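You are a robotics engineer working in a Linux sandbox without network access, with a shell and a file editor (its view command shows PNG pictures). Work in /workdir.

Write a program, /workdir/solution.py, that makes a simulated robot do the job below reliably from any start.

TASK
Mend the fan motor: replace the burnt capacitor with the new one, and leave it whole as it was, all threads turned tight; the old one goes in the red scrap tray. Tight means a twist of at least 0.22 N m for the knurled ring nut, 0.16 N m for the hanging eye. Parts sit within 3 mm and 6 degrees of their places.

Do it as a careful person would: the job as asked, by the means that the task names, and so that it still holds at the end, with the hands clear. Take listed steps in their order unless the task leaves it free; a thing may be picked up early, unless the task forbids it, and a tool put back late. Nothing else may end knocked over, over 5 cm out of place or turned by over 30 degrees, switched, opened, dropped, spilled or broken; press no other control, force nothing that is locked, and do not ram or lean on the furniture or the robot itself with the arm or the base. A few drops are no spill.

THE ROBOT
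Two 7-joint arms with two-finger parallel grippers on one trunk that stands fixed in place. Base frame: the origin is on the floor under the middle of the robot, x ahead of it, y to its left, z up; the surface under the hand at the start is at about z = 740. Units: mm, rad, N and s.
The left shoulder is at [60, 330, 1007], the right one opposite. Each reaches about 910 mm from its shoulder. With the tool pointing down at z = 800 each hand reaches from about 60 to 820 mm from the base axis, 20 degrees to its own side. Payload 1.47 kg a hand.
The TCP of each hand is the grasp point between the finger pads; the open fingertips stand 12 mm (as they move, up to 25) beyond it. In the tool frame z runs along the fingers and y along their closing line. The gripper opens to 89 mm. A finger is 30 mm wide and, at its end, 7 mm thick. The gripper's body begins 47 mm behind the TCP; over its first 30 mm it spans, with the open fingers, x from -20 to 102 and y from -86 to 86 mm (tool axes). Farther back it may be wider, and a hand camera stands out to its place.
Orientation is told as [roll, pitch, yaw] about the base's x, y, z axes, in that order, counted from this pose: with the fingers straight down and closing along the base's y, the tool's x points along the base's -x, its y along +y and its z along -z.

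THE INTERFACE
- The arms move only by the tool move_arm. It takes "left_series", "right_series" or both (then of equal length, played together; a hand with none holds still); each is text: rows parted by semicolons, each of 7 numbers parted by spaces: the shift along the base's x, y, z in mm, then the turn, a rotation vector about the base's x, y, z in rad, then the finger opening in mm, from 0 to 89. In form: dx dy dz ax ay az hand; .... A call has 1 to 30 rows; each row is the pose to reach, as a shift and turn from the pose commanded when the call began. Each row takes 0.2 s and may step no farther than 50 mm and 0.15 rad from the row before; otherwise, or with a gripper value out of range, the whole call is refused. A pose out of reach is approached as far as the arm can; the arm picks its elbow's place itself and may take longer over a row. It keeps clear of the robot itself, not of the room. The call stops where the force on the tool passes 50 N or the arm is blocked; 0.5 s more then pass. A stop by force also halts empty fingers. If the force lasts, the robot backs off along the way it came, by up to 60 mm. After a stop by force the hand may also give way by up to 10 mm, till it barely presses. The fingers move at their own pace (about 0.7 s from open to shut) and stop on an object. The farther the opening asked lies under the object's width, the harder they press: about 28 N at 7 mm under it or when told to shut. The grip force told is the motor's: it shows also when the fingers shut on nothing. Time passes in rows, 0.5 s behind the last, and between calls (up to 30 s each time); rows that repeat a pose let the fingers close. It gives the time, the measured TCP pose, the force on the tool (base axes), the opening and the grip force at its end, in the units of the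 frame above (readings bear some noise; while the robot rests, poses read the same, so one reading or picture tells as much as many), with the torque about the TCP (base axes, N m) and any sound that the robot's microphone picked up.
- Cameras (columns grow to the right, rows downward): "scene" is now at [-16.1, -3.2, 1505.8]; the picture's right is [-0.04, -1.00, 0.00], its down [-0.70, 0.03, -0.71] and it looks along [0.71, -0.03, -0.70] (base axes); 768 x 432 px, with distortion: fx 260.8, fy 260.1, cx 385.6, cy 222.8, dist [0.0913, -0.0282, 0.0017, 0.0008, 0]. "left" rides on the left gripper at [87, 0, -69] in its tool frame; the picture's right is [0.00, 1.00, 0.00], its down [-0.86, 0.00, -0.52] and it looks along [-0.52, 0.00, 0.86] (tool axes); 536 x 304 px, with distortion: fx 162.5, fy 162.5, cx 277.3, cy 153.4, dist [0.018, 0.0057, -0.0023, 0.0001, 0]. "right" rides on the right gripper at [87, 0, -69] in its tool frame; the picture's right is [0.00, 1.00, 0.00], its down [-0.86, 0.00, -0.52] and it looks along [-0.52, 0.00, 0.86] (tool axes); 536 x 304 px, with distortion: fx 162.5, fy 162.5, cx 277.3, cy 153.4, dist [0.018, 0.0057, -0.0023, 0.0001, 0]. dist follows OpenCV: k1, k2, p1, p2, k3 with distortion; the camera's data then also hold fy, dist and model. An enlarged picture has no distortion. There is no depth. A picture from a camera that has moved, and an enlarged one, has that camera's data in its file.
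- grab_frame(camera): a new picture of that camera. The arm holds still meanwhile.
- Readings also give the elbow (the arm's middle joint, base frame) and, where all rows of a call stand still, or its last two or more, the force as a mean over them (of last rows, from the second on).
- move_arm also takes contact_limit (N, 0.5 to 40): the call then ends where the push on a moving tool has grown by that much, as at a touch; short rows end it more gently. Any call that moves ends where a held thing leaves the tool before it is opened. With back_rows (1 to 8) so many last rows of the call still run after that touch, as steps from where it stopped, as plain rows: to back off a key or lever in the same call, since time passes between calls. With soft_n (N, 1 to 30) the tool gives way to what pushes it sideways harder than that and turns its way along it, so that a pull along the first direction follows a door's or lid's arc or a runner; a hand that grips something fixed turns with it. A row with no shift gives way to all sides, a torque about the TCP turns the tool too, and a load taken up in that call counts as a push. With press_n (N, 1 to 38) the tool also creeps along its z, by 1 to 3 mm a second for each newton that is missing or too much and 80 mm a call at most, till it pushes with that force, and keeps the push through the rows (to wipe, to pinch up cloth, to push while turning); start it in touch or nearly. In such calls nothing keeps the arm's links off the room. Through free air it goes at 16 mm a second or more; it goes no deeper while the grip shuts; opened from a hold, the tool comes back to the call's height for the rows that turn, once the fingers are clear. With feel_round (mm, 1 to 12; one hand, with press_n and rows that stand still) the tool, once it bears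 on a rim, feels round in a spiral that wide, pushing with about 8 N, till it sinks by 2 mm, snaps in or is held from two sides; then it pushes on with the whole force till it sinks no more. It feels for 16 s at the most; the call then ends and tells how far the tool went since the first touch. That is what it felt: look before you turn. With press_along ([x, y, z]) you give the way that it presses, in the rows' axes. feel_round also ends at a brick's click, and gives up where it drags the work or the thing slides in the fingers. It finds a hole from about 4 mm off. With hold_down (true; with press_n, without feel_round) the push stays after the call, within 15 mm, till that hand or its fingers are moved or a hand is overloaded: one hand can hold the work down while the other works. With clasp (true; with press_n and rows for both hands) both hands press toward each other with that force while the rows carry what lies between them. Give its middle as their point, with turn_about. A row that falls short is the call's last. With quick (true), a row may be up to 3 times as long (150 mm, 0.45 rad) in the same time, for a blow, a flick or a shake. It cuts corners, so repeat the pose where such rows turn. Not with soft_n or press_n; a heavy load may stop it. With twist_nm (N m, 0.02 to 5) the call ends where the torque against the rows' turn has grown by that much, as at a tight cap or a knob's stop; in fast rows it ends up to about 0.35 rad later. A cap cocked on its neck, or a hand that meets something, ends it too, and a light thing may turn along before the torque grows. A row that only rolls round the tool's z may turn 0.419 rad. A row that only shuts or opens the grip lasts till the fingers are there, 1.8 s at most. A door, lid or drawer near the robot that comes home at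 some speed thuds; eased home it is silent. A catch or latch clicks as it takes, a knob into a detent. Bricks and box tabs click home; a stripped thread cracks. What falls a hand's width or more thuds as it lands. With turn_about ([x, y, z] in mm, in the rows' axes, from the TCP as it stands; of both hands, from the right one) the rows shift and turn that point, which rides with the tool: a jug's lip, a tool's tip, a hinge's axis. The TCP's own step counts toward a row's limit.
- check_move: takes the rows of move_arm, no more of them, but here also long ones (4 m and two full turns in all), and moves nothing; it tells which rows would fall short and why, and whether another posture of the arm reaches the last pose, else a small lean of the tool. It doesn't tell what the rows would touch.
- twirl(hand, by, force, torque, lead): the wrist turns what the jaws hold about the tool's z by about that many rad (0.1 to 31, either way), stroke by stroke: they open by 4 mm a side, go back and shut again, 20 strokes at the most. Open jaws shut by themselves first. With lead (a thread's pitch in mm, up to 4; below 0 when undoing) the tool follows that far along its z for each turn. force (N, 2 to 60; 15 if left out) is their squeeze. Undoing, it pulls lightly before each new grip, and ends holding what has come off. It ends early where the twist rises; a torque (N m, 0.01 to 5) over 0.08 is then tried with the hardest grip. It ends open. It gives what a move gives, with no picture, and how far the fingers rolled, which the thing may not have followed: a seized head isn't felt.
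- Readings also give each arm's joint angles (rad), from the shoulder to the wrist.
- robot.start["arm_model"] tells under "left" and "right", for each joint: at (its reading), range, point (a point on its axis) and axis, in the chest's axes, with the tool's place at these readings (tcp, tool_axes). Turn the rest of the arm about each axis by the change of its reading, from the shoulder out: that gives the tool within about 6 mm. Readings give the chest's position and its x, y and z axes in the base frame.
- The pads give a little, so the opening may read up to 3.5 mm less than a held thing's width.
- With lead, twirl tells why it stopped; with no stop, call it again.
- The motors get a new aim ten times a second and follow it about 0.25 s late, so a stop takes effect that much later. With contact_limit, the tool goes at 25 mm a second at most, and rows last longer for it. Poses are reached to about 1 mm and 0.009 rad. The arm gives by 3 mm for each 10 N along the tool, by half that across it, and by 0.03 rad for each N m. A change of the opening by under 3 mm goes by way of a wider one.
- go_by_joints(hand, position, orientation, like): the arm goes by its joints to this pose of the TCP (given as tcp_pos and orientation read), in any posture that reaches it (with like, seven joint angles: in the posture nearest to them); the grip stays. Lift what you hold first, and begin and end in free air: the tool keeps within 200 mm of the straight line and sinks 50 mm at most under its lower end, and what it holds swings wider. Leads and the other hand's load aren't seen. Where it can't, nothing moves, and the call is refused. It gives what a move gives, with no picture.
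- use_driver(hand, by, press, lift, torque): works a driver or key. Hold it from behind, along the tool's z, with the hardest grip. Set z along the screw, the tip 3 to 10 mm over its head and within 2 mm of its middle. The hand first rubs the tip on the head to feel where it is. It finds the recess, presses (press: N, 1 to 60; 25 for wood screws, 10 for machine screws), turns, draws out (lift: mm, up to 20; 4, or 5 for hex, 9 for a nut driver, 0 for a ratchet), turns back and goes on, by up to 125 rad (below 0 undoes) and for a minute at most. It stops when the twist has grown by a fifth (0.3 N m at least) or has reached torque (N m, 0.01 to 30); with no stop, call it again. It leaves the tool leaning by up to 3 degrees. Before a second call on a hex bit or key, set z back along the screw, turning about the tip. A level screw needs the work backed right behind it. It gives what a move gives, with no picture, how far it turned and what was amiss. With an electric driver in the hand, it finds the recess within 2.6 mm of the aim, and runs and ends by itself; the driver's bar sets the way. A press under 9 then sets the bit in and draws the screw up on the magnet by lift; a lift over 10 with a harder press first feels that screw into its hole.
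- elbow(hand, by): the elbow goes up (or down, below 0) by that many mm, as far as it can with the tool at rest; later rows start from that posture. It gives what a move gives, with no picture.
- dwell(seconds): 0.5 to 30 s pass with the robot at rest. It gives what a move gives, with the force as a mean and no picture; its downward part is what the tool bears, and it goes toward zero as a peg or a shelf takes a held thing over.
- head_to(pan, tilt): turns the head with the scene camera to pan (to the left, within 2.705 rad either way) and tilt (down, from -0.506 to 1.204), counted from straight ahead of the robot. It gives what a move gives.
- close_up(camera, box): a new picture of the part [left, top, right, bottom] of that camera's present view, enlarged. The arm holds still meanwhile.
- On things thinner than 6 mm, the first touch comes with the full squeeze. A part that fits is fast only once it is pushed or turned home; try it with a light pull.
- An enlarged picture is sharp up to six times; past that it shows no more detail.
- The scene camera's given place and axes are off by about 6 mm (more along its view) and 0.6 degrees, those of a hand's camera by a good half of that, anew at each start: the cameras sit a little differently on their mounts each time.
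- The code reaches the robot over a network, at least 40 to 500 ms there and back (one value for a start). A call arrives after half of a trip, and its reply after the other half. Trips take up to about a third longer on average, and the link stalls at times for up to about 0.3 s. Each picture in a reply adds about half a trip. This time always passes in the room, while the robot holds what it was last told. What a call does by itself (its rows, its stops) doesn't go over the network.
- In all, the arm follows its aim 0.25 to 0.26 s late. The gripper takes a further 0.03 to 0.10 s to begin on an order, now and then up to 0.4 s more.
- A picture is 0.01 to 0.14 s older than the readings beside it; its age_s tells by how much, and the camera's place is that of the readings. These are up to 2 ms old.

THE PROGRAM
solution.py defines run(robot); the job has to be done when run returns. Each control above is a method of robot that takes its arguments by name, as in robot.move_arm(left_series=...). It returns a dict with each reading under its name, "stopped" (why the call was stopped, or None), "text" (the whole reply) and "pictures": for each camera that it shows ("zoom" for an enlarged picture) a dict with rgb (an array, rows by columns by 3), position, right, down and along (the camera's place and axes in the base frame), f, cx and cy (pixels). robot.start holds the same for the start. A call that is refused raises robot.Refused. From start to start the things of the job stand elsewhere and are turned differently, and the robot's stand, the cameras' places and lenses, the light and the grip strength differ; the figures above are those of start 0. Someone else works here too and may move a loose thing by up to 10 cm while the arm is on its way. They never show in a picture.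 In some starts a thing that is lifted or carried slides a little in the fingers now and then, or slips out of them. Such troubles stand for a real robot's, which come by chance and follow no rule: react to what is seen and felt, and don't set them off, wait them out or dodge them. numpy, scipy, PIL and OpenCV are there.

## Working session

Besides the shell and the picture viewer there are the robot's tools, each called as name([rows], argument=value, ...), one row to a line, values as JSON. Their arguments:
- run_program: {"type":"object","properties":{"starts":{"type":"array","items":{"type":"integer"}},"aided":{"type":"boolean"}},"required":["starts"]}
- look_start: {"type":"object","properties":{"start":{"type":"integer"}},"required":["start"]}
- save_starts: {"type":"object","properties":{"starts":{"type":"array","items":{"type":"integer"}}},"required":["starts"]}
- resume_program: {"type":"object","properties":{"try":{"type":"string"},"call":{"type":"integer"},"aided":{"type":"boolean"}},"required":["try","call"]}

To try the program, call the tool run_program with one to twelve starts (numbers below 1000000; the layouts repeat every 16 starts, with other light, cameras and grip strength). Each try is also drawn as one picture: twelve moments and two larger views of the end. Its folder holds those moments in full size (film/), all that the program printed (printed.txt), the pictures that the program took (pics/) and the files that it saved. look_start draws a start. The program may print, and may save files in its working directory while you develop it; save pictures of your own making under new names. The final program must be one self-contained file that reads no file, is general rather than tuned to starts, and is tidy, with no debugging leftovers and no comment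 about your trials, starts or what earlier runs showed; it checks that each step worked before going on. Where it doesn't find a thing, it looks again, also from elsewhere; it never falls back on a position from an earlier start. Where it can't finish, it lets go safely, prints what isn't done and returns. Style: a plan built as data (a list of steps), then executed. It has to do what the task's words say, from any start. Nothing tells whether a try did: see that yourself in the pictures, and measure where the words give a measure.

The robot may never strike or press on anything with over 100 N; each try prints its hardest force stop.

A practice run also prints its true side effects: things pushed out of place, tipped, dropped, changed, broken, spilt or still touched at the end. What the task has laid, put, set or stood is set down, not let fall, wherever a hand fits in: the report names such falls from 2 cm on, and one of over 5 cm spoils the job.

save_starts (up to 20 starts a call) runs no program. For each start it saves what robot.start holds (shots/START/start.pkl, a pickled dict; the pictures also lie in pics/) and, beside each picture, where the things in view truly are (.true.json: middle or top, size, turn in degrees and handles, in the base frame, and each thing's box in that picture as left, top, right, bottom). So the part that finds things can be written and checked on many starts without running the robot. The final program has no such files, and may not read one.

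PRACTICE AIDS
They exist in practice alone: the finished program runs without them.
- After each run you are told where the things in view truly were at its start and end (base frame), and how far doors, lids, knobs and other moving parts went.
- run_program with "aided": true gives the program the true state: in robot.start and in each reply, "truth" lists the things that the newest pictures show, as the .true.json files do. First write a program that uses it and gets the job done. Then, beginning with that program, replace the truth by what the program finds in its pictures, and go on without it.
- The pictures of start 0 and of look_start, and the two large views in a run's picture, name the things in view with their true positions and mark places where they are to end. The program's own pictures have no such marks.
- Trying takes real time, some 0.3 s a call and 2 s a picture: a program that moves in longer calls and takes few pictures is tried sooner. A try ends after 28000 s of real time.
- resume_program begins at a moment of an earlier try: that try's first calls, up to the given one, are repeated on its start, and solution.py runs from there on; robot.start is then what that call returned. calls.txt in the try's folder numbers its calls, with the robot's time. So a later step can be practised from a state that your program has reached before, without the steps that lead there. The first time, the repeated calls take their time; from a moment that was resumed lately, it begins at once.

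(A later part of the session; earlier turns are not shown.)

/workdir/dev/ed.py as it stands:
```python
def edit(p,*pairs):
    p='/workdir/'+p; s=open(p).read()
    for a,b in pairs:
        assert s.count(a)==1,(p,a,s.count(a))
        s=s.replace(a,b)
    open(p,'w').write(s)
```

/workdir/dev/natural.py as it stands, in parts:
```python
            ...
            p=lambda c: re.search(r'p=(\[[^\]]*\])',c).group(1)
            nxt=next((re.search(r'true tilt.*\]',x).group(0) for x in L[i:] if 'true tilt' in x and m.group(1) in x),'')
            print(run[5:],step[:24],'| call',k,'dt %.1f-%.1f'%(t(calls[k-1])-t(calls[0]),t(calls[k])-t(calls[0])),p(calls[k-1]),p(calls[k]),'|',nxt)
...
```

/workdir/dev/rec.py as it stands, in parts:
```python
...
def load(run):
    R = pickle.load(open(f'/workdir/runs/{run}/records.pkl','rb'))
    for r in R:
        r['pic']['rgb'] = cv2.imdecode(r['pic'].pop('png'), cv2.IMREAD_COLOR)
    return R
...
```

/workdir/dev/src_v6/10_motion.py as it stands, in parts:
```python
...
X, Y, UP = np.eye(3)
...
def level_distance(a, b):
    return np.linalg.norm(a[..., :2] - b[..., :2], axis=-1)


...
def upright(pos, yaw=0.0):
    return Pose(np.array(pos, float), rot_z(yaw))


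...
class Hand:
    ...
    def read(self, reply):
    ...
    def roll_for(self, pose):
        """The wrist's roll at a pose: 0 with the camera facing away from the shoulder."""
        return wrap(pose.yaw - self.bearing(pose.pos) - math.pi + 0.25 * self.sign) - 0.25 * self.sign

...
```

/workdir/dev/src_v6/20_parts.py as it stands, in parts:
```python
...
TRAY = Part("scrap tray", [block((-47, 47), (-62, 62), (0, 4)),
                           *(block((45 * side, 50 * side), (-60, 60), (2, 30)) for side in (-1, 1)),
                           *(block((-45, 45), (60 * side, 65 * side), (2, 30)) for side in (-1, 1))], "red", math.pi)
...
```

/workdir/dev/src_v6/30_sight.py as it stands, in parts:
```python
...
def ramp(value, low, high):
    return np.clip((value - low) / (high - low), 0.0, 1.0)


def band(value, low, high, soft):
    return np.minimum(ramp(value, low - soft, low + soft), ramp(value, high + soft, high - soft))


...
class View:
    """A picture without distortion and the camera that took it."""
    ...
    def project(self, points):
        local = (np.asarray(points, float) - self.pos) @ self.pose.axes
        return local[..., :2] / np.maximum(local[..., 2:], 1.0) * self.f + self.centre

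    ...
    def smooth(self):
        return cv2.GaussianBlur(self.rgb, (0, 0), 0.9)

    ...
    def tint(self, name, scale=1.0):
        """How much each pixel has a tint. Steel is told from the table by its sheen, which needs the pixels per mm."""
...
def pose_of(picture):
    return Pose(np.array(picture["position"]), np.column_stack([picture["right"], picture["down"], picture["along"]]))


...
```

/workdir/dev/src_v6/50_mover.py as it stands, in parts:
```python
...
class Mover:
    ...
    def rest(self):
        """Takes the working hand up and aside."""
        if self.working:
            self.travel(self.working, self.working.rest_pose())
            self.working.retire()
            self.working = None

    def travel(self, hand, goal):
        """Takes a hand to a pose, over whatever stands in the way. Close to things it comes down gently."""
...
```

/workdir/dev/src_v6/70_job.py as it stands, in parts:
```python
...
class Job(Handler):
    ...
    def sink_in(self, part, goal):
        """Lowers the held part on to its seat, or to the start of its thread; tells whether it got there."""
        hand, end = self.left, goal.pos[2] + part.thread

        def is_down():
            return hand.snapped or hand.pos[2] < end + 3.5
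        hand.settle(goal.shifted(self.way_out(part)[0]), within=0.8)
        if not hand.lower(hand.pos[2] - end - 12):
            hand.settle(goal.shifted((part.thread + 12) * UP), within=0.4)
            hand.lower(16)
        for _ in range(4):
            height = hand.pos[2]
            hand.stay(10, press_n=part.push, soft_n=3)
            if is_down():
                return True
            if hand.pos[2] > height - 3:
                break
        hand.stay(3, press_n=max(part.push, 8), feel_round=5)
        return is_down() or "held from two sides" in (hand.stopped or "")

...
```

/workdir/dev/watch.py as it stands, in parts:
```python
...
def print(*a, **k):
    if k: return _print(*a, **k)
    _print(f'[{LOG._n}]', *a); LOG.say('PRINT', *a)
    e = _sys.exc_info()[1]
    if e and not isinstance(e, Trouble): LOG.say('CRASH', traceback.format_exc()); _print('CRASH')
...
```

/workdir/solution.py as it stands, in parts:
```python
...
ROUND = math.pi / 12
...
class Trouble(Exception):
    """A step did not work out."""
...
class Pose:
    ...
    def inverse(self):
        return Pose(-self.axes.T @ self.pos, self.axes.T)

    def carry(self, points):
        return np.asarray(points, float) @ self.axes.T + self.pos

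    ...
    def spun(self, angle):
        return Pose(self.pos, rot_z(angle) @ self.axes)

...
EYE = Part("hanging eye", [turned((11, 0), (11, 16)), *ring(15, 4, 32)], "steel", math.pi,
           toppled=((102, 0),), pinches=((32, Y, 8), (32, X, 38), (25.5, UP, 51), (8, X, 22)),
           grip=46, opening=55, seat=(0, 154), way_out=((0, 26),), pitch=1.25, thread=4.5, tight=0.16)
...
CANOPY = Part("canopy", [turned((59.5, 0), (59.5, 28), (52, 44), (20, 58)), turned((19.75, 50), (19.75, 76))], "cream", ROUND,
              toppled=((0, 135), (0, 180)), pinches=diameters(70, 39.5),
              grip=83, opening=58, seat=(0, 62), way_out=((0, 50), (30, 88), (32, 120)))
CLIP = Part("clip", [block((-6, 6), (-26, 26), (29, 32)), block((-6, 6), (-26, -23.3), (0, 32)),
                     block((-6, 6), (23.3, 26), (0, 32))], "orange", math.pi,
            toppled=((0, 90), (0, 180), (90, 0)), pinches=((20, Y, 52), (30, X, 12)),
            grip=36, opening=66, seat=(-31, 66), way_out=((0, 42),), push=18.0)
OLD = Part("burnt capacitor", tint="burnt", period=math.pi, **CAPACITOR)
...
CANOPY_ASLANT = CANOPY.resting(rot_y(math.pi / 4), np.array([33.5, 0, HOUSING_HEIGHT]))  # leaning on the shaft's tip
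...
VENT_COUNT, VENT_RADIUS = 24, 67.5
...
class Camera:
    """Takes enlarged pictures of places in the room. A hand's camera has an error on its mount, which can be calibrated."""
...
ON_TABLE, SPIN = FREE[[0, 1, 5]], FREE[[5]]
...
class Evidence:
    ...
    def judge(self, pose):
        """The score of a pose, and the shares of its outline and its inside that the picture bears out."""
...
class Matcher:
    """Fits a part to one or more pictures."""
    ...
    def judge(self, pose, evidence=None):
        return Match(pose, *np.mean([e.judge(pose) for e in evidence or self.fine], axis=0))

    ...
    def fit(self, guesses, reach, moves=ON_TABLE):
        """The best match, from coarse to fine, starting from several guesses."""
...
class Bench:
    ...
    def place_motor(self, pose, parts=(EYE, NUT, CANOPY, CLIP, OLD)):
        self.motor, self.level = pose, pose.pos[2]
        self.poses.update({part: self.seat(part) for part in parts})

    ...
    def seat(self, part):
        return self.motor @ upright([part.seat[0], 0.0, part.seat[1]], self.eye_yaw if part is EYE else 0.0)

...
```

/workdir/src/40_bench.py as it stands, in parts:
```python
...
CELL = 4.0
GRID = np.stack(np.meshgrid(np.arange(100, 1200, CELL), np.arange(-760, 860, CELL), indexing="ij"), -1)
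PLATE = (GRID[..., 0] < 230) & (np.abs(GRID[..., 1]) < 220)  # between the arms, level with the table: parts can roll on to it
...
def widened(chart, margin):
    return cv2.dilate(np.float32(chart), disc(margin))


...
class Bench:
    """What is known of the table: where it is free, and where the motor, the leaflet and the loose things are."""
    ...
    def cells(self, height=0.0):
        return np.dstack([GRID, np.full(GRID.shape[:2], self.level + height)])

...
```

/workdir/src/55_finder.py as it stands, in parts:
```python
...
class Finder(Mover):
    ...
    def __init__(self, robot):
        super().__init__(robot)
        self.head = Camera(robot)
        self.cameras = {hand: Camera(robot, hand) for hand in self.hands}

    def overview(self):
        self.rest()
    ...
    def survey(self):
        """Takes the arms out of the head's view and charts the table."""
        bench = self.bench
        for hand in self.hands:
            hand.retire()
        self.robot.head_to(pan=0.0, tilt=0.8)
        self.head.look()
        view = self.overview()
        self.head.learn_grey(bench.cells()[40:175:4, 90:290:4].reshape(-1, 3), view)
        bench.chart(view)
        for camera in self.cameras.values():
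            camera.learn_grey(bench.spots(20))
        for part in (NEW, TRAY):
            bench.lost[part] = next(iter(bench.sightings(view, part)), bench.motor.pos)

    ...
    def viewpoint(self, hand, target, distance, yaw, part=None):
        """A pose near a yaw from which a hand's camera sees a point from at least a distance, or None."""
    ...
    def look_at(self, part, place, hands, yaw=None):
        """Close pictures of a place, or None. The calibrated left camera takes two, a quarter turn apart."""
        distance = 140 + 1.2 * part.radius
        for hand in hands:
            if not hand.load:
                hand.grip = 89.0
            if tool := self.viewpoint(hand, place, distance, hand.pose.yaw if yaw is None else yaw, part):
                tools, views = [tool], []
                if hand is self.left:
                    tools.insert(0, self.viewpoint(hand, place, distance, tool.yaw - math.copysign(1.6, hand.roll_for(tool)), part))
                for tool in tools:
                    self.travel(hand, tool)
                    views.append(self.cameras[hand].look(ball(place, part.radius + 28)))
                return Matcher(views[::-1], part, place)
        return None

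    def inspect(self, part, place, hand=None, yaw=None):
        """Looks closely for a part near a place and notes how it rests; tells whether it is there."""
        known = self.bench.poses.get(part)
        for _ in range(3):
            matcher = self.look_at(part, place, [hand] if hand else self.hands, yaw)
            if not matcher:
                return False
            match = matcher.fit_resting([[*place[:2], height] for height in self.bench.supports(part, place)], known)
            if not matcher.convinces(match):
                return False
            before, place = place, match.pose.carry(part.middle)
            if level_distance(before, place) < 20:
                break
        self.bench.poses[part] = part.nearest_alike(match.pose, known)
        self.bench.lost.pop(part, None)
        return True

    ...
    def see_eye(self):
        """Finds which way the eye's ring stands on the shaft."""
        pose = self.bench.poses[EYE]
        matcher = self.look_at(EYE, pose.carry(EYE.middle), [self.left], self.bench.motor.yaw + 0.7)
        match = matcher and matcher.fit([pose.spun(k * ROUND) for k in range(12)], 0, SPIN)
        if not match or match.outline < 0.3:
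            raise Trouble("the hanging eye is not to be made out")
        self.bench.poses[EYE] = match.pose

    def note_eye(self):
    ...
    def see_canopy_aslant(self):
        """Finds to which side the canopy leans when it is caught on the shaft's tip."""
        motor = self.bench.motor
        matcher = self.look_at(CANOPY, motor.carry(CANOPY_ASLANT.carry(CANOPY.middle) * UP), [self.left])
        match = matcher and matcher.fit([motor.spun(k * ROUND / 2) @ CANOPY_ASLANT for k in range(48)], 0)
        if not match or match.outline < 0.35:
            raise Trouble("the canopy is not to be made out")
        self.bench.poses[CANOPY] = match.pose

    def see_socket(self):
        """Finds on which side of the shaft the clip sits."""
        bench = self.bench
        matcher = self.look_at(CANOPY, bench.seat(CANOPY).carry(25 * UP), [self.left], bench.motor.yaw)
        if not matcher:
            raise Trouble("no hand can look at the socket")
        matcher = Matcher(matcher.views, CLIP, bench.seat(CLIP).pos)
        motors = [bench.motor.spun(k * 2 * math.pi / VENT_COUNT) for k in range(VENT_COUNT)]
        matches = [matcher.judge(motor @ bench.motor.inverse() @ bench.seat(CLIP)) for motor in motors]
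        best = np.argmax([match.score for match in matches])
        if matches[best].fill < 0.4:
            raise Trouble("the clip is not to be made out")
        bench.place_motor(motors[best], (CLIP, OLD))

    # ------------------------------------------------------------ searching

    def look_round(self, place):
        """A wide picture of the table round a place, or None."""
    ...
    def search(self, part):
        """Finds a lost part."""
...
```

```bash
cd /workdir; python3 - <<'E'
exec(open('/workdir/dev/ed.py').read())
edit('src/70_job.py',("(part.thread + 12) * UP), within=0.4)","(part.thread + 12) * UP), within=0.4, tries=7)"))
import glob,re
for f in sorted(glob.glob('runs/0[34]*/log.txt')):
    L=open(f).read().split('\n'); step=''
    for i,l in enumerate(L):
        if '=====' in l: step=l.split('===== ')[1]
        if 'PRINT' in l and 'missed' in l:
            before=next((k for k in L[i::-1] if 'FIT' in k),''); after=next((k for k in L[i:] if 'FIT' in k),'')
            t=lambda k:(re.search(r'true tilt.*\]',k) or re.search('$',k)).group(0)
            print(f[5:-8],step,'|',l.split('the ')[-1],re.search(r'op=\S+',L[i-2]).group(0),'|',t(before),'->',t(after))
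E
```

```text
032_start8 scrap | burnt capacitor. op=0.2 | true tilt 0 at [386.0, 60.0, 754.0] -> true tilt 0 at [340.0, 85.0, 754.0]
034_start5 mount hanging eye | hanging eye. op=26.1 | true tilt 98 at [480.0, 229.0, 749.0] -> true tilt 102 at [477.0, 249.0, 748.0]
034_start5 mount hanging eye | hanging eye. op=17.9 | true tilt 102 at [477.0, 249.0, 748.0] -> true tilt 94 at [481.0, 265.0, 750.0]
034_start5 mount hanging eye | hanging eye. op=20.4 | true tilt 94 at [481.0, 265.0, 750.0] -> true tilt 92 at [482.0, 274.0, 751.0]
040_start11 scrap | burnt capacitor. op=0.0 | true tilt 90 at [555.0, 10.0, 749.0] -> true tilt 90 at [624.0, 33.0, 749.0]
040_start14 mount ring nut | ring nut. op=38.7 | true tilt 180 at [568.0, -39.0, 746.0] -> true tilt 180 at [569.0, -39.0, 746.0]
040_start6 mount hanging eye | hanging eye. op=0.0 | true tilt 88 at [537.0, 336.0, 752.0] -> true tilt 102 at [528.0, 335.0, 749.0]
042_start0 righted | canopy. op=6.4 | true tilt 180 at [525.0, 428.0, 778.0] -> true tilt 180 at [529.0, 427.0, 778.0]
042_start1 righted | canopy. op=6.5 | true tilt 135 at [368.0, 433.0, 781.0] -> true tilt 135 at [365.0, 447.0, 781.0]
042_start1 righted | canopy. op=6.8 | true tilt 135 at [365.0, 447.0, 781.0] -> 
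042_start2 righted | canopy. op=5.7 | true tilt 135 at [400.0, 489.0, 781.0] -> true tilt 134 at [395.0, 493.0, 781.0]
042_start2 righted | canopy. op=6.1 | true tilt 134 at [395.0, 493.0, 781.0] -> 
042_start3 righted | canopy. op=6.8 | true tilt 180 at [536.0, 500.0, 778.0] -> true tilt 180 at [540.0, 500.0, 778.0]
042_start3 righted | canopy. op=6.2 | true tilt 180 at [540.0, 500.0, 778.0] -> 
043_start2 righted | canopy. op=0.0 | true tilt 0 at [563.0, 495.0, 778.0] -> true tilt 0 at [599.0, 431.0, 778.0]
044_start13 scrap | burnt capacitor. op=0.3 | true tilt 0 at [390.0, 17.0, 754.0] -> 
044_start8 mount clip | clip. op=0.0 | true tilt 90 at [441.0, 45.0, 746.0] -> 
047_start18 back ring nut | ring nut. op=12.0 | true tilt 36 at [163.0, 64.0, 745.0] -> 
```

```bash
cd /workdir; cat > /tmp/moves.py <<'E'
import pickle,glob,numpy as np,collections
n=0; C=collections.Counter()
for f in sorted(glob.glob('/workdir/runs/0[2-4]*/records.pkl')):
    try: R=pickle.load(open(f,'rb'))
    except Exception: continue
    if not any(r['truth'] for r in R): continue
    n+=1; last={}
    for r in R:
        for t in r['truth'] or []:
            p=t.get('centre') or t.get('top'); name=t['name']
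            if p is None: continue
            if name in last:
                q,tag=last[name]; d=np.linalg.norm(np.array(p)-q)
                mine=lambda tag:(name.split()[-1] in tag and not('capacitor' in name and name.split()[0] not in tag)) or (name=='burnt capacitor' and tag=='scrap')
                if d>12 and not mine(tag) and not mine(r['tag']):
                    C[name]+=1
                    if 'tray' in name or 'burnt' in name: print(f.split('/')[-2],name,q,p,tag,'->',r['tag'])
            last[name]=(p,r['tag'])
print(n,C)
E
python3 /tmp/moves.py | tail -30
```

```text
040_start14 fan scrap tray [680.0, -160.0, 744.0] [681.0, -183.0, 744.0] mount ring nut -> mount ring nut
040_start14 red scrap tray [680.0, -160.0, 755.0] [681.0, -183.0, 755.0] mount ring nut -> mount ring nut
040_start14 burnt capacitor [688.0, -161.0, 758.0] [686.0, -177.0, 758.0] mount new capacitor -> mount ring nut
040_start14 fan scrap tray [681.0, -183.0, 744.0] [496.0, -92.0, 744.0] mount ring nut -> mount ring nut
040_start14 red scrap tray [681.0, -183.0, 755.0] [496.0, -92.0, 755.0] mount ring nut -> mount ring nut
040_start14 burnt capacitor [686.0, -177.0, 758.0] [502.0, -88.0, 758.0] mount ring nut -> mount ring nut
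113 Counter({'canopy': 247, 'knurled ring nut': 73, 'hanging eye': 72, 'retaining clip': 38, 'fan scrap tray': 2, 'red scrap tray': 2, 'burnt capacitor': 2, 'new capacitor': 1})
```

```bash
cd /workdir; python3 - <<'E'
exec(open('/workdir/dev/ed.py').read())
edit('src/55_finder.py',
("""        self.cameras = {hand: Camera(robot, hand) for hand in self.hands}
""","""        self.cameras = {hand: Camera(robot, hand) for hand in self.hands}
        self.gazes = itertools.cycle(((0.0, 0.8), (0.3, 0.7), (-0.3, 0.7)))  # pan and tilt, another for each survey
"""),
("""        self.robot.head_to(pan=0.0, tilt=0.8)
""","""        pan, tilt = next(self.gazes)
        self.robot.head_to(pan=pan, tilt=tilt)
"""),
('''    def inspect(self, part, place, hand=None, yaw=None):''','''    def looks_on_motor(self, part, place, yaw):
        """Close pictures of a place on the motor; each further pair is taken from other sides."""
        return filter(None, (self.look_at(part, place, [self.left], yaw + swing) for swing in (0.0, 0.8, 2.4)))

    def inspect(self, part, place, hand=None, yaw=None):'''),
('''        matcher = self.look_at(EYE, pose.carry(EYE.middle), [self.left], self.bench.motor.yaw + 0.7)
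        match = matcher and matcher.fit([pose.spun(k * ROUND) for k in range(12)], 0, SPIN)
        if not match or match.outline < 0.3:
            raise Trouble("the hanging eye is not to be made out")
        self.bench.poses[EYE] = match.pose
''','''        for matcher in self.looks_on_motor(EYE, pose.carry(EYE.middle), self.bench.motor.yaw + 0.7):
            match = matcher.fit([pose.spun(k * ROUND) for k in range(12)], 0, SPIN)
            if match.outline > 0.3:
                self.bench.poses[EYE] = match.pose
                return
        raise Trouble("the hanging eye is not to be made out")
'''),
('''        matcher = self.look_at(CANOPY, motor.carry(CANOPY_ASLANT.carry(CANOPY.middle) * UP), [self.left])
        match = matcher and matcher.fit([motor.spun(k * ROUND / 2) @ CANOPY_ASLANT for k in range(48)], 0)
        if not match or match.outline < 0.35:
            raise Trouble("the canopy is not to be made out")
        self.bench.poses[CANOPY] = match.pose
''','''        for matcher in self.looks_on_motor(CANOPY, motor.carry(CANOPY_ASLANT.carry(CANOPY.middle) * UP), self.left.pose.yaw):
            match = matcher.fit([motor.spun(k * ROUND / 2) @ CANOPY_ASLANT for k in range(48)], 0)
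            if match.outline > 0.35:
                self.bench.poses[CANOPY] = match.pose
                return
        raise Trouble("the canopy is not to be made out")
'''),
('''        matcher = self.look_at(CANOPY, bench.seat(CANOPY).carry(25 * UP), [self.left], bench.motor.yaw)
        if not matcher:
            raise Trouble("no hand can look at the socket")
        matcher = Matcher(matcher.views, CLIP, bench.seat(CLIP).pos)
        motors = [bench.motor.spun(k * 2 * math.pi / VENT_COUNT) for k in range(VENT_COUNT)]
        matches = [matcher.judge(motor @ bench.motor.inverse() @ bench.seat(CLIP)) for motor in motors]
        best = np.argmax([match.score for match in matches])
        if matches[best].fill < 0.4:
            raise Trouble("the clip is not to be made out")
        bench.place_motor(motors[best], (CLIP, OLD))
''','''        motors = [bench.motor.spun(k * 2 * math.pi / VENT_COUNT) for k in range(VENT_COUNT)]
        for look in self.looks_on_motor(CANOPY, bench.seat(CANOPY).carry(25 * UP), bench.motor.yaw):
            matcher = Matcher(look.views, CLIP, bench.seat(CLIP).pos)
            matches = [matcher.judge(motor @ bench.motor.inverse() @ bench.seat(CLIP)) for motor in motors]
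            best = np.argmax([match.score for match in matches])
            if matches[best].fill > 0.4:
                bench.place_motor(motors[best], (CLIP, OLD))
                return
        raise Trouble("the clip is not to be made out")
'''))
E
./build.sh; awk 'length>135' solution.py | wc -l; awk '{ if (length>m) m=length } END {print m}' solution.py
```

```text
1699 solution.py
2
140
```

```bash
cd /workdir; grep "=====\|FIT\|PRINT\|PICK\|SET\|DRAG\|INJECT" runs/040_start14/log.txt | sed 's/, /,/g; s/   # //; s/cpu.*//; s/levels \[[^]]*\]//' | cut -c1-170 | sed -n '/mount ring nut/,$p' | head -40
```

```text
===== mount ring nut
FIT ring nut 2 views [597.0,7.1,740.2] tilt 0  score 2.15 o 0.82 f 0.89 GOOD ERR [-0.0,-0.9,0.2] yaw -2 true tilt 0 at [597.0,8.0,746.0] 
PICK ring nut left tool [0.0,0.0,25.7] lean 0.00 width 36 tipping 0.00
INJECT ring nut at [622.  99. 879.]
PRINT Trouble: the ring nut slipped out of the fingers.
FIT ring nut 2 views [576.2,49.3,774.2] tilt 0  score -0.39 o 0.00 f 0.50 BAD ERR [-128.8,138.3,34.2] yaw 1 true tilt 180 at [705.0,-89.0,746.0] 
FIT ring nut 2 views [704.3,-89.4,740.2] tilt 0  score 2.10 o 0.91 f 0.83 GOOD ERR [-0.7,-0.4,0.2] yaw 3 true tilt 180 at [705.0,-89.0,746.0] 
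PRINT Trouble: the fingers cannot get at the ring nut.
FIT ring nut 2 views [704.9,-89.4,740.2] tilt 0  score 2.43 o 1.01 f 0.89 GOOD ERR [-0.1,-0.4,0.2] yaw 5 true tilt 180 at [705.0,-89.0,746.0] 
FIT ring nut 1 views [702.4,-89.9,744.2] tilt 0  score 2.78 o 1.02 f 0.93 GOOD ERR [-2.6,-0.9,4.2] yaw -6 true tilt 180 at [705.0,-89.0,746.0] 
PICK ring nut right tool [0.0,0.0,29.5] lean 0.00 width 36 tipping 0.00
SET ring nut [564.0,-40.0,740.2] yaw -0.54
FIT ring nut 2 views [567.7,-39.8,740.2] tilt 0  score 1.32 o 0.64 f 0.73 GOOD ERR [-0.3,0.2,0.2] yaw 3 true tilt 180 at [568.0,-40.0,746.0] 
PICK ring nut left tool [0.0,0.0,25.7] lean 0.00 width 36 tipping 0.00
PRINT Trouble: the fingers met something at the ring nut.
FIT ring nut 2 views [568.2,-39.2,740.2] tilt 0  score 1.36 o 0.65 f 0.75 GOOD ERR [0.2,-0.2,0.2] yaw 4 true tilt 180 at [568.0,-39.0,746.0] 
FIT ring nut 2 views [567.8,-39.1,740.2] tilt 0  score 1.06 o 0.64 f 0.64 GOOD ERR [-0.2,-0.1,0.2] yaw 3 true tilt 180 at [568.0,-39.0,746.0] 
PICK ring nut left tool [0.0,0.0,25.7] lean 0.00 width 36 tipping 0.00
PRINT Trouble: the fingers missed the ring nut.
FIT ring nut 2 views [568.8,-39.4,740.2] tilt 0  score 1.20 o 0.74 f 0.64 GOOD ERR [-0.2,-0.4,0.2] yaw -1 true tilt 180 at [569.0,-39.0,746.0] 
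FIT ring nut 2 views [568.5,-39.3,740.2] tilt 0  score 1.57 o 0.76 f 0.73 GOOD ERR [-0.5,-0.3,0.2] yaw 1 true tilt 180 at [569.0,-39.0,746.0] 
PICK ring nut left tool [0.0,0.0,25.7] lean 0.00 width 36 tipping 0.00
PRINT Trouble: the fingers met something at the ring nut.
FIT ring nut 2 views [568.8,-39.1,740.2] tilt 0  score 1.47 o 0.69 f 0.75 GOOD ERR [-0.2,-0.1,0.2] yaw 2 true tilt 180 at [569.0,-39.0,746.0] 
FIT ring nut 2 views [568.8,-39.6,740.2] tilt 0  score 1.37 o 0.64 f 0.74 GOOD ERR [-0.2,-0.6,0.2] yaw 3 true tilt 180 at [569.0,-39.0,746.0] 
PICK ring nut left tool [0.0,0.0,25.7] lean 0.00 width 36 tipping 0.00
PRINT Trouble: the fingers met something at the ring nut.
FIT ring nut 2 views [569.0,-39.1,740.2] tilt 0  score 1.78 o 0.82 f 0.77 GOOD ERR [-0.0,-0.1,0.2] yaw 0 true tilt 180 at [569.0,-39.0,746.0] 
FIT ring nut 2 views [568.9,-39.4,740.2] tilt 0  score 1.75 o 0.78 f 0.78 GOOD ERR [-0.1,-0.4,0.2] yaw 2 true tilt 180 at [569.0,-39.0,746.0] 
PICK ring nut left tool [0.0,0.0,25.7] lean 0.00 width 36 tipping 0.00
PRINT Trouble: the fingers met something at the ring nut.
===== rest
PRINT Not done: screw on the ring nut and tighten it; screw on the hanging eye and tighten it.
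```

```bash
cd /workdir; awk 'length>130 {print FILENAME":"FNR": "length": "$0}' src/*.py; grep -n -i "start\b\|trial\|debug\|TODO\|runs\|earlier" solution.py | cut -c1-140
```

```text
src/10_motion.py:255: 135:         self.order(self.robot.go_by_joints, hand=self.side, position=rest.pos.tolist(), orientation=[0.0, 0.0, rest.yaw], like=posture)
src/30_sight.py:26: 137:     "burnt": lambda r, b, v: band(r, 0.06, 0.62 + 0.25 * ramp(v, -0.4, -0.8), 0.05) * ramp(r - b, 0.15, 0.3) * ramp(v, 0.6, -0.4) ** 0.5,
src/40_bench.py:97: 135:         return part in self.poses and (np.abs((self.poses[TRAY].inverse() @ self.poses[part]).carry(part.middle)) < [45, 60, 30]).all()
src/40_bench.py:137: 135:         known = (covered | (widened(self.leaflet, 12) > 0) | ~(self.top | PLATE))[cells] | (level_distance(GRID[cells], points) > CELL)
src/55_finder.py:80: 132:                     tools.insert(0, self.viewpoint(hand, place, distance, tool.yaw - math.copysign(1.6, hand.roll_for(tool)), part))
src/70_job.py:23: 140:             tool = min((tool for tool in tools if direction * hand.roll_for(tool) > -2.2), key=lambda tool: direction * hand.roll_for(tool))
49:def turn_between(start, end):
51:    return Rotation.align_vectors([end], [start])[0].as_rotvec()
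139:        self.read(robot.start)
231:        start = self.pose
232:        tilt = turn_between(start.axes[:, 2], goal.axes[:, 2])
233:        swing += wrap(-turn_vector(start.axes.T @ turn(-tilt) @ goal.axes)[2] - swing)
236:            return Pose(start.pos + t * (goal.pos - start.pos), turn(tilt * t) @ start.axes @ rot_z(-swing * t))
532:        self.whole = robot.start["pictures"][self.name]
1574:        """Lowers the held part on to its seat, or to the start of its thread; tells whether it got there."""
```

```bash
cd /workdir; python3 - <<'E'
exec(open('/workdir/dev/ed.py').read())
edit('src/10_motion.py',
("""position=rest.pos.tolist(), orientation=[0.0, 0.0, rest.yaw], like=posture)""","""position=rest.pos.tolist(),
                   orientation=[0.0, 0.0, rest.yaw], like=posture)"""))
edit('src/30_sight.py',
("""band(r, 0.06, 0.62 + 0.25 * ramp(v, -0.4, -0.8), 0.05) * ramp(r - b, 0.15, 0.3) * ramp(v, 0.6, -0.4) ** 0.5,""",
"""(band(r, 0.06, 0.62 + 0.25 * ramp(v, -0.4, -0.8), 0.05) * ramp(r - b, 0.15, 0.3)
                              * ramp(v, 0.6, -0.4) ** 0.5),"""))
edit('src/40_bench.py',
("""        return part in self.poses and (np.abs((self.poses[TRAY].inverse() @ self.poses[part]).carry(part.middle)) < [45, 60, 30]).all()
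""","""        local = self.poses[TRAY].inverse() @ self.poses.get(part, upright([0, 0, 0]))
        return (np.abs(local.carry(part.middle)) < [45, 60, 30]).all()
"""),
("""        known = (covered | (widened(self.leaflet, 12) > 0) | ~(self.top | PLATE))[cells] | (level_distance(GRID[cells], points) > CELL)
""","""        barred = covered | (widened(self.leaflet, 12) > 0) | ~(self.top | PLATE)
        known = barred[cells] | (level_distance(GRID[cells], points) > CELL)
"""))
edit('src/55_finder.py',
("""                tools, views = [tool], []
                if hand is self.left:
                    tools.insert(0, self.viewpoint(hand, place, distance, tool.yaw - math.copysign(1.6, hand.roll_for(tool)), part))
                for tool in tools:
                    self.travel(hand, tool)
""","""                across, views = tool.yaw - math.copysign(1.6, hand.roll_for(tool)), []
                other = self.viewpoint(hand, place, distance, across, part) if hand is self.left else None
                for pose in filter(None, (other, tool)):
                    self.travel(hand, pose)
"""))
edit('src/70_job.py',
("""            tool = min((tool for tool in tools if direction * hand.roll_for(tool) > -2.2), key=lambda tool: direction * hand.roll_for(tool))
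""","""            tools = [tool for tool in tools if direction * hand.roll_for(tool) > -2.2]
            tool = min(tools, key=lambda tool: direction * hand.roll_for(tool))
"""))
E
grep -n "in_tray" src/*.py; ./build.sh
```

```text
src/40_bench.py:96:    def in_tray(self, part):
src/60_handler.py:183:        spots = [bench.poses[TRAY].pos] if bench.in_tray(part) else bench.spots(part.radius + 30)
src/70_job.py:105:        if not bench.in_tray(OLD) or not self.scrapped and self.choose_grasp(OLD, hand, self.hands)[0]:
src/70_job.py:120:        if not bench.in_tray(OLD):
1703 solution.py
```

run_program(starts=[88,89,90,91,92,93,94,95,96,97,98,99], aided=false)

```text
start 88: the program ran to its end; ended at 951 s after 524 calls; force stops 0; side effects: none; picture: runs/048_start88/film.png
truly, at the start (base frame, mm): canopy middle [600.0, 150.0, 840.0], turned -90.0 degrees; new capacitor middle [675.0, -12.0, 754.0], turned -18.0 degrees; knurled ring nut middle [600.0, 150.0, 884.0], turned -90.0 degrees; hanging eye middle [600.0, 150.0, 920.0], turned -90.0 degrees; fan scrap tray top [630.0, -210.0, 744.0], turned -90.0 degrees
truly, at the end (base frame, mm): canopy middle [601.0, 150.0, 840.0], turned -90.0 degrees; new capacitor middle [569.0, 150.0, 820.0], turned -90.0 degrees; knurled ring nut middle [600.0, 150.0, 884.0], turned -171.0 degrees; hanging eye middle [600.0, 150.0, 920.0], turned 92.0 degrees; burnt capacitor middle [638.0, -204.0, 758.0], turned -91.0 degrees; fan scrap tray top [630.0, -210.0, 744.0], turned -90.0 degrees
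Trouble: the hanging eye slipped out of the fingers.
The fan motor is mended.

start 89: the program ran to its end; ended at 904 s after 503 calls; force stops 0; side effects: none; picture: runs/048_start89/film.png
truly, at the start (base frame, mm): canopy middle [650.0, 200.0, 840.0], turned -90.0 degrees; new capacitor middle [703.0, -18.0, 754.0], turned -9.0 degrees; knurled ring nut middle [650.0, 200.0, 884.0], turned -90.0 degrees; hanging eye middle [650.0, 200.0, 920.0], turned -90.0 degrees; fan scrap tray top [680.0, -160.0, 744.0], turned -90.0 degrees
truly, at the end (base frame, mm): canopy middle [650.0, 199.0, 840.0], turned -90.0 degrees; new capacitor middle [619.0, 200.0, 820.0], turned -90.0 degrees; knurled ring nut middle [650.0, 200.0, 884.0], turned -148.0 degrees; hanging eye middle [650.0, 200.0, 920.0], turned 96.0 degrees; burnt capacitor middle [688.0, -157.0, 758.0], turned -90.0 degrees; fan scrap tray top [680.0, -160.0, 744.0], turned -90.0 degrees
The fan motor is mended.

start 90: the program ran to its end; ended at 841 s after 511 calls; force stops 0; side effects: none; picture: runs/048_start90/film.png
truly, at the start (base frame, mm): canopy middle [700.0, 300.0, 840.0], turned -90.0 degrees; new capacitor middle [583.0, 229.0, 754.0], turned -73.0 degrees; knurled ring nut middle [700.0, 300.0, 884.0], turned -90.0 degrees; hanging eye middle [700.0, 300.0, 920.0], turned -90.0 degrees; fan scrap tray top [569.0, 72.0, 744.0], turned 140.0 degrees
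truly, at the end (base frame, mm): canopy middle [701.0, 300.0, 840.0], turned -90.0 degrees; new capacitor middle [669.0, 300.0, 820.0], turned -90.0 degrees; knurled ring nut middle [700.0, 300.0, 884.0], turned 178.0 degrees; hanging eye middle [700.0, 300.0, 920.0], turned 98.0 degrees; burnt capacitor middle [570.0, 72.0, 758.0], turned -40.0 degrees; fan scrap tray top [569.0, 72.0, 744.0], turned 140.0 degrees
The fan motor is mended.

start 91: the program ran to its end; ended at 31 s after 35 calls; force stops 0; side effects: none; picture: runs/048_start91/film.png
truly, at the start (base frame, mm): canopy middle [600.0, 250.0, 840.0], turned -90.0 degrees; new capacitor middle [464.0, 359.0, 754.0], turned 61.0 degrees; knurled ring nut middle [600.0, 250.0, 884.0], turned -90.0 degrees; hanging eye middle [600.0, 250.0, 920.0], turned -90.0 degrees; fan scrap tray top [630.0, -110.0, 744.0], turned -90.0 degrees
truly, at the end (base frame, mm): canopy middle [600.0, 250.0, 840.0], turned -90.0 degrees; new capacitor middle [464.0, 359.0, 754.0], turned 61.0 degrees; knurled ring nut middle [600.0, 250.0, 884.0], turned -90.0 degrees; hanging eye middle [600.0, 250.0, 920.0], turned -90.0 degrees; fan scrap tray top [630.0, -110.0, 744.0], turned -90.0 degrees
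Trouble: the motor is not in sight.
Trouble: the motor is not in sight.
Trouble: the motor is not in sight.
Trouble: the motor is not in sight.
Trouble: the motor is not in sight.
Trouble: the motor is not in sight.
Trouble: the motor is not in sight.
Not done: chart the table; measure the motor; note how the hanging eye stands; find the new capacitor; find the scrap tray; unscrew the hanging eye; unscrew the ring nut; lift off the canopy; find the socket; pull off the clip; lay the burnt capacitor in the scrap tray; plug in the new capacitor; push on the clip; put on the canopy; screw on the ring nut and tighten it; screw on the hanging eye and tighten it.

start 92: the program ran to its end; ended at 843 s after 500 calls; force stops 0; side effects: none; picture: runs/048_start92/film.png
truly, at the start (base frame, mm): canopy middle [700.0, 150.0, 840.0], turned -90.0 degrees; new capacitor middle [720.0, -40.0, 754.0], turned 134.0 degrees; knurled ring nut middle [700.0, 150.0, 884.0], turned -90.0 degrees; hanging eye middle [700.0, 150.0, 920.0], turned -90.0 degrees; fan scrap tray top [730.0, -210.0, 744.0], turned -90.0 degrees
truly, at the end (base frame, mm): canopy middle [701.0, 150.0, 840.0], turned -90.0 degrees; new capacitor middle [669.0, 150.0, 820.0], turned -90.0 degrees; knurled ring nut middle [700.0, 150.0, 884.0], turned -172.0 degrees; hanging eye middle [700.0, 150.0, 920.0], turned 94.0 degrees; burnt capacitor middle [741.0, -212.0, 758.0], turned -90.0 degrees; fan scrap tray top [730.0, -210.0, 744.0], turned -90.0 degrees
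The fan motor is mended.

start 93: the program ran to its end; ended at 868 s after 484 calls; force stops 0; side effects: none; picture: runs/048_start93/film.png
truly, at the start (base frame, mm): canopy middle [650.0, 100.0, 840.0], turned -90.0 degrees; new capacitor middle [486.0, -32.0, 754.0], turned -58.0 degrees; knurled ring nut middle [650.0, 100.0, 884.0], turned -90.0 degrees; hanging eye middle [650.0, 100.0, 920.0], turned -90.0 degrees; fan scrap tray top [680.0, -260.0, 744.0], turned -90.0 degrees
truly, at the end (base frame, mm): canopy middle [651.0, 100.0, 840.0], turned -90.0 degrees; new capacitor middle [619.0, 100.0, 820.0], turned -90.0 degrees; knurled ring nut middle [650.0, 100.0, 884.0], turned -167.0 degrees; hanging eye middle [650.0, 100.0, 920.0], turned 95.0 degrees; burnt capacitor middle [687.0, -261.0, 758.0], turned -89.0 degrees; fan scrap tray top [680.0, -260.0, 744.0], turned -90.0 degrees
The fan motor is mended.

start 94: the program ran to its end; ended at 895 s after 500 calls; force stops 0; side effects: none; picture: runs/048_start94/film.png
truly, at the start (base frame, mm): canopy middle [650.0, 200.0, 840.0], turned -90.0 degrees; new capacitor middle [749.0, 51.0, 754.0], turned -28.0 degrees; knurled ring nut middle [650.0, 200.0, 884.0], turned -90.0 degrees; hanging eye middle [650.0, 200.0, 920.0], turned -90.0 degrees; fan scrap tray top [680.0, -160.0, 744.0], turned -90.0 degrees
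truly, at the end (base frame, mm): canopy middle [651.0, 200.0, 840.0], turned -90.0 degrees; new capacitor middle [619.0, 200.0, 820.0], turned -90.0 degrees; knurled ring nut middle [650.0, 200.0, 884.0], turned -152.0 degrees; hanging eye middle [650.0, 200.0, 920.0], turned 89.0 degrees; burnt capacitor middle [677.0, -154.0, 758.0], turned -90.0 degrees; fan scrap tray top [680.0, -160.0, 744.0], turned -90.0 degrees
The fan motor is mended.

start 95: the program ran to its end; ended at 946 s after 539 calls; force stops 0; side effects: none; picture: runs/048_start95/film.png
truly, at the start (base frame, mm): canopy middle [650.0, 150.0, 840.0], turned -90.0 degrees; new capacitor middle [711.0, -26.0, 754.0], turned -177.0 degrees; knurled ring nut middle [650.0, 150.0, 884.0], turned -90.0 degrees; hanging eye middle [650.0, 150.0, 920.0], turned -90.0 degrees; fan scrap tray top [611.0, -168.0, 744.0], turned -179.0 degrees
truly, at the end (base frame, mm): canopy middle [651.0, 150.0, 840.0], turned -90.0 degrees; new capacitor middle [619.0, 150.0, 820.0], turned -89.0 degrees; knurled ring nut middle [650.0, 150.0, 884.0], turned -180.0 degrees; hanging eye middle [650.0, 150.0, 920.0], turned 93.0 degrees; burnt capacitor middle [606.0, -159.0, 758.0], turned -179.0 degrees; fan scrap tray top [611.0, -168.0, 744.0], turned -179.0 degrees
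The fan motor is mended.

start 96: the program ran to its end; ended at 894 s after 459 calls; force stops 0; side effects: none; picture: runs/048_start96/film.png
truly, at the start (base frame, mm): canopy middle [700.0, 150.0, 840.0], turned -90.0 degrees; new capacitor middle [556.0, 76.0, 754.0], turned -96.0 degrees; knurled ring nut middle [700.0, 150.0, 884.0], turned -90.0 degrees; hanging eye middle [700.0, 150.0, 920.0], turned -90.0 degrees; fan scrap tray top [730.0, -210.0, 744.0], turned -90.0 degrees
truly, at the end (base frame, mm): canopy middle [701.0, 150.0, 840.0], turned -91.0 degrees; new capacitor middle [669.0, 150.0, 820.0], turned -90.0 degrees; knurled ring nut middle [700.0, 150.0, 884.0], turned -153.0 degrees; hanging eye middle [700.0, 150.0, 920.0], turned 94.0 degrees; burnt capacitor middle [737.0, -212.0, 758.0], turned -91.0 degrees; fan scrap tray top [730.0, -210.0, 744.0], turned -90.0 degrees
The fan motor is mended.

start 97: the program ran to its end; ended at 1143 s after 649 calls; force stops 0; side effects: none; picture: runs/048_start97/film.png
truly, at the start (base frame, mm): canopy middle [600.0, 150.0, 840.0], turned -90.0 degrees; new capacitor middle [496.0, -126.0, 754.0], turned -133.0 degrees; knurled ring nut middle [600.0, 150.0, 884.0], turned -90.0 degrees; hanging eye middle [600.0, 150.0, 920.0], turned -90.0 degrees; fan scrap tray top [642.0, -92.0, 744.0], turned 92.0 degrees
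truly, at the end (base frame, mm): canopy middle [600.0, 150.0, 840.0], turned -90.0 degrees; new capacitor middle [569.0, 150.0, 820.0], turned -90.0 degrees; knurled ring nut middle [600.0, 150.0, 884.0], turned -166.0 degrees; hanging eye middle [600.0, 150.0, 920.0], turned 92.0 degrees; burnt capacitor middle [638.0, -91.0, 753.0], turned 92.0 degrees; fan scrap tray top [642.0, -92.0, 744.0], turned 92.0 degrees
Trouble: the burnt capacitor slipped out of the fingers.
Trouble: the clip did not go home.
Trouble: the clip did not go home.
Trouble: the hanging eye slipped out of the fingers.
The fan motor is mended.

start 98: the program ran to its end; ended at 1013 s after 512 calls; force stops 0; side effects: none; picture: runs/048_start98/film.png
truly, at the start (base frame, mm): canopy middle [600.0, 50.0, 840.0], turned -90.0 degrees; new capacitor middle [685.0, -113.0, 754.0], turned -58.0 degrees; knurled ring nut middle [600.0, 50.0, 884.0], turned -90.0 degrees; hanging eye middle [600.0, 50.0, 920.0], turned -90.0 degrees; fan scrap tray top [501.0, -200.0, 744.0], turned 177.0 degrees
truly, at the end (base frame, mm): canopy middle [600.0, 49.0, 840.0], turned -90.0 degrees; new capacitor middle [569.0, 50.0, 820.0], turned -89.0 degrees; knurled ring nut middle [600.0, 50.0, 884.0], turned 178.0 degrees; hanging eye middle [600.0, 50.0, 920.0], turned 96.0 degrees; burnt capacitor middle [502.0, -197.0, 758.0], turned -1.0 degrees; fan scrap tray top [501.0, -200.0, 744.0], turned 177.0 degrees
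The fan motor is mended.

start 99: the program ran to its end; ended at 953 s after 536 calls; force stops 0; side effects: none; picture: runs/048_start99/film.png
truly, at the start (base frame, mm): canopy middle [700.0, 100.0, 840.0], turned -90.0 degrees; new capacitor middle [590.0, -130.0, 754.0], turned -142.0 degrees; knurled ring nut middle [700.0, 100.0, 884.0], turned -90.0 degrees; hanging eye middle [700.0, 100.0, 920.0], turned -90.0 degrees; fan scrap tray top [730.0, -260.0, 744.0], turned -90.0 degrees
truly, at the end (base frame, mm): canopy middle [701.0, 99.0, 840.0], turned -90.0 degrees; new capacitor middle [669.0, 100.0, 820.0], turned -90.0 degrees; knurled ring nut middle [700.0, 100.0, 884.0], turned -149.0 degrees; hanging eye middle [700.0, 100.0, 920.0], turned 93.0 degrees; burnt capacitor middle [733.0, -255.0, 758.0], turned -90.0 degrees; fan scrap tray top [731.0, -260.0, 744.0], turned -90.0 degrees
Trouble: the ring nut slipped out of the fingers.
The fan motor is mended.
```

```bash
cd /workdir; cp solution.py dev/clean_v7.py; cp -r src dev/src_v7; ls runs/048_start91/pics | head -12
```

```text
000_left.json
000_left.png
000_right.json
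000_right.png
000_scene.json
000_scene.png
005_zoom.json
005_zoom.png
006_zoom.json
006_zoom.png
011_zoom.json
011_zoom.png
```

View /workdir/runs/048_start91/pics/006_zoom.png

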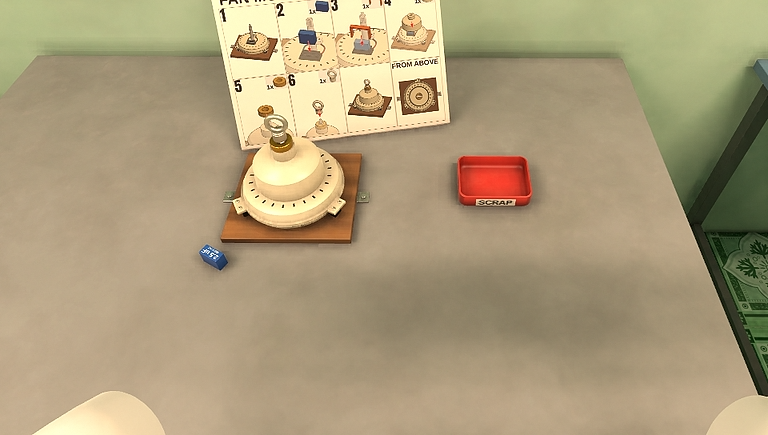

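```bash
cd /workdir; cat runs/048_start91/pics/006_zoom.json | head -30; cat > dev/pics.py <<'E'
import sys,json,glob,time,os
for f in sorted(glob.glob('/workdir/src/*.py')): exec(open(f).read())
def picture(path):
    j=json.load(open(path[:-4]+'.json')); j['rgb']=cv2.imread(path)[...,::-1].copy(); return j
E
python3 - <<'E'
exec(open('/workdir/dev/pics.py').read())
p=picture('runs/048_start91/pics/006_zoom.png'); print({k:v for k,v in p.items() if k!='rgb'})
view=View(p,pose_of(p),np.full(3,128.)); b=Bench()
pts=b.cells()[40:175:4, 90:290:4].reshape(-1,3)
px=np.round(view.project(pts)).astype(int); px=px[((px>=0)&(px<view.rgb.shape[1::-1])).all(1)]
c=view.rgb[px[:,1],px[:,0]]; sat=np.ptp(c,axis=1)/c.max(1)
print(len(c),np.median(c,0),np.percentile(sat,[10,25,50,75,90]),(sat<.25).mean(),np.median(c[sat<.25],0))
for g in (np.median(c,0),np.median(c[sat<.25],0)):
    view.grey=g
    for name,(x,y) in dict(housing=(290,215),canopy=(290,180),wood=(330,235),wood2=(350,165),t1=(100,120),t2=(560,120),t3=(480,300),t4=(100,330),t5=(380,410)).items():
        r,gg,bb=np.log((view.smooth[y,x]+4)/(g+4)); print(name,view.smooth[y,x].round(),'r %.2f b %.2f v %.2f'%(r-gg,bb-gg,max(r,gg,bb)),[round(float(view.tint(t)[y,x]),2) for t in('grey','cream','wood')])
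E
```

```text
{"position": [-17.3, -0.1, 1503.7], "right": [-0.0013, -1.0, 0.0], "down": [-0.7173, 0.001, -0.6968], "along": [0.6968, -0.0009, -0.7173], "f": 532.2, "cx": 430.4, "cy": 149.1, "age_s": 0.052}{'position': [-17.3, -0.1, 1503.7], 'right': [-0.0013, -1.0, 0.0], 'down': [-0.7173, 0.001, -0.6968], 'along': [0.6968, -0.0009, -0.7173], 'f': 532.2, 'cx': 430.4, 'cy': 149.1, 'age_s': 0.052}
1700 [173. 152. 122.] [0.27222222 0.27683616 0.28220859 0.29096662 0.42494728] 0.009411764705882352 [255. 254. 193.]
housing [251. 229. 166.] r -0.04 b -0.10 v 0.40 [1.0, 0.11, 0.0]
canopy [255. 254. 188.] r -0.12 b -0.08 v 0.50 [0.88, 0.0, 0.0]
wood [184. 113.  59.] r 0.35 b -0.41 v 0.06 [0.0, 0.0, 1.0]
wood2 [150.  95.  51.] r 0.32 b -0.37 v -0.14 [0.0, 0.0, 1.0]
t1 [167. 149. 120.] r -0.02 b 0.00 v -0.02 [1.0, 0.0, 0.0]
t2 [165. 149. 119.] r -0.03 b -0.00 v -0.02 [1.0, 0.0, 0.0]
t3 [140. 128. 100.] r -0.04 b -0.02 v -0.17 [1.0, 0.0, 0.0]
t4 [188. 167. 137.] r -0.01 b 0.02 v 0.12 [1.0, 0.0, 0.0]
t5 [185. 163. 133.] r -0.01 b 0.02 v 0.09 [1.0, 0.0, 0.0]
housing [251. 229. 166.] r 0.09 b -0.04 v -0.02 [0.84, 1.0, 0.0]
canopy [255. 254. 188.] r -0.00 b -0.03 v 0.00 [1.0, 0.0, 0.0]
wood [184. 113.  59.] r 0.47 b -0.35 v -0.32 [0.0, 0.0, 1.0]
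wood2 [150.  95.  51.] r 0.44 b -0.32 v -0.52 [0.0, 0.0, 1.0]
t1 [167. 149. 120.] r 0.10 b 0.06 v -0.42 [0.43, 0.0, 0.0]
t2 [165. 149. 119.] r 0.10 b 0.05 v -0.43 [0.58, 0.0, 0.0]
t3 [140. 128. 100.] r 0.08 b 0.04 v -0.59 [1.0, 0.0, 0.0]
t4 [188. 167. 137.] r 0.11 b 0.08 v -0.30 [0.28, 0.0, 0.0]
t5 [185. 163. 133.] r 0.12 b 0.07 v -0.32 [0.09, 0.0, 0.0]
```

save_starts(starts=[1000,1001,1002,1003,1004,1005,1006,1007,1008,1009,1010,1011,1012,1013,1014,1015,1016,1017,1018,1019])

```text
shots/1000: start.pkl, pics/000_scene.true.json, pics/000_right.true.json, pics/000_left.true.json
shots/1001: start.pkl, pics/000_scene.true.json, pics/000_right.true.json, pics/000_left.true.json
shots/1002: start.pkl, pics/000_scene.true.json, pics/000_right.true.json, pics/000_left.true.json
shots/1003: start.pkl, pics/000_scene.true.json, pics/000_right.true.json, pics/000_left.true.json
shots/1004: start.pkl, pics/000_scene.true.json, pics/000_right.true.json, pics/000_left.true.json
shots/1005: start.pkl, pics/000_scene.true.json, pics/000_right.true.json, pics/000_left.true.json
shots/1006: start.pkl, pics/000_scene.true.json, pics/000_right.true.json, pics/000_left.true.json
shots/1007: start.pkl, pics/000_scene.true.json, pics/000_right.true.json, pics/000_left.true.json
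shots/1008: start.pkl, pics/000_scene.true.json, pics/000_right.true.json, pics/000_left.true.json
shots/1009: start.pkl, pics/000_scene.true.json, pics/000_right.true.json, pics/000_left.true.json
shots/1010: start.pkl, pics/000_scene.true.json, pics/000_right.true.json, pics/000_left.true.json
shots/1011: start.pkl, pics/000_scene.true.json, pics/000_right.true.json, pics/000_left.true.json
shots/1012: start.pkl, pics/000_scene.true.json, pics/000_right.true.json, pics/000_left.true.json
shots/1013: start.pkl, pics/000_scene.true.json, pics/000_right.true.json, pics/000_left.true.json
shots/1014: start.pkl, pics/000_scene.true.json, pics/000_right.true.json, pics/000_left.true.json
shots/1015: start.pkl, pics/000_scene.true.json, pics/000_right.true.json, pics/000_left.true.json
shots/1016: start.pkl, pics/000_scene.true.json, pics/000_right.true.json, pics/000_left.true.json
shots/1017: start.pkl, pics/000_scene.true.json, pics/000_right.true.json, pics/000_left.true.json
shots/1018: start.pkl, pics/000_scene.true.json, pics/000_right.true.json, pics/000_left.true.json
shots/1019: start.pkl, pics/000_scene.true.json, pics/000_right.true.json, pics/000_left.true.json
```

```bash
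cd /workdir; ls shots | wc -l; ls shots/1000 shots/1000/pics; df -h /workdir | tail -1; nproc
```

```text
36
shots/1000:
pics
start.pkl

shots/1000/pics:
000_left.json
000_left.png
000_left.true.json
000_right.json
000_right.png
000_right.true.json
000_scene.json
000_scene.png
000_scene.true.json
/dev/vda        252G  7.1G   75G   9% /
2
```

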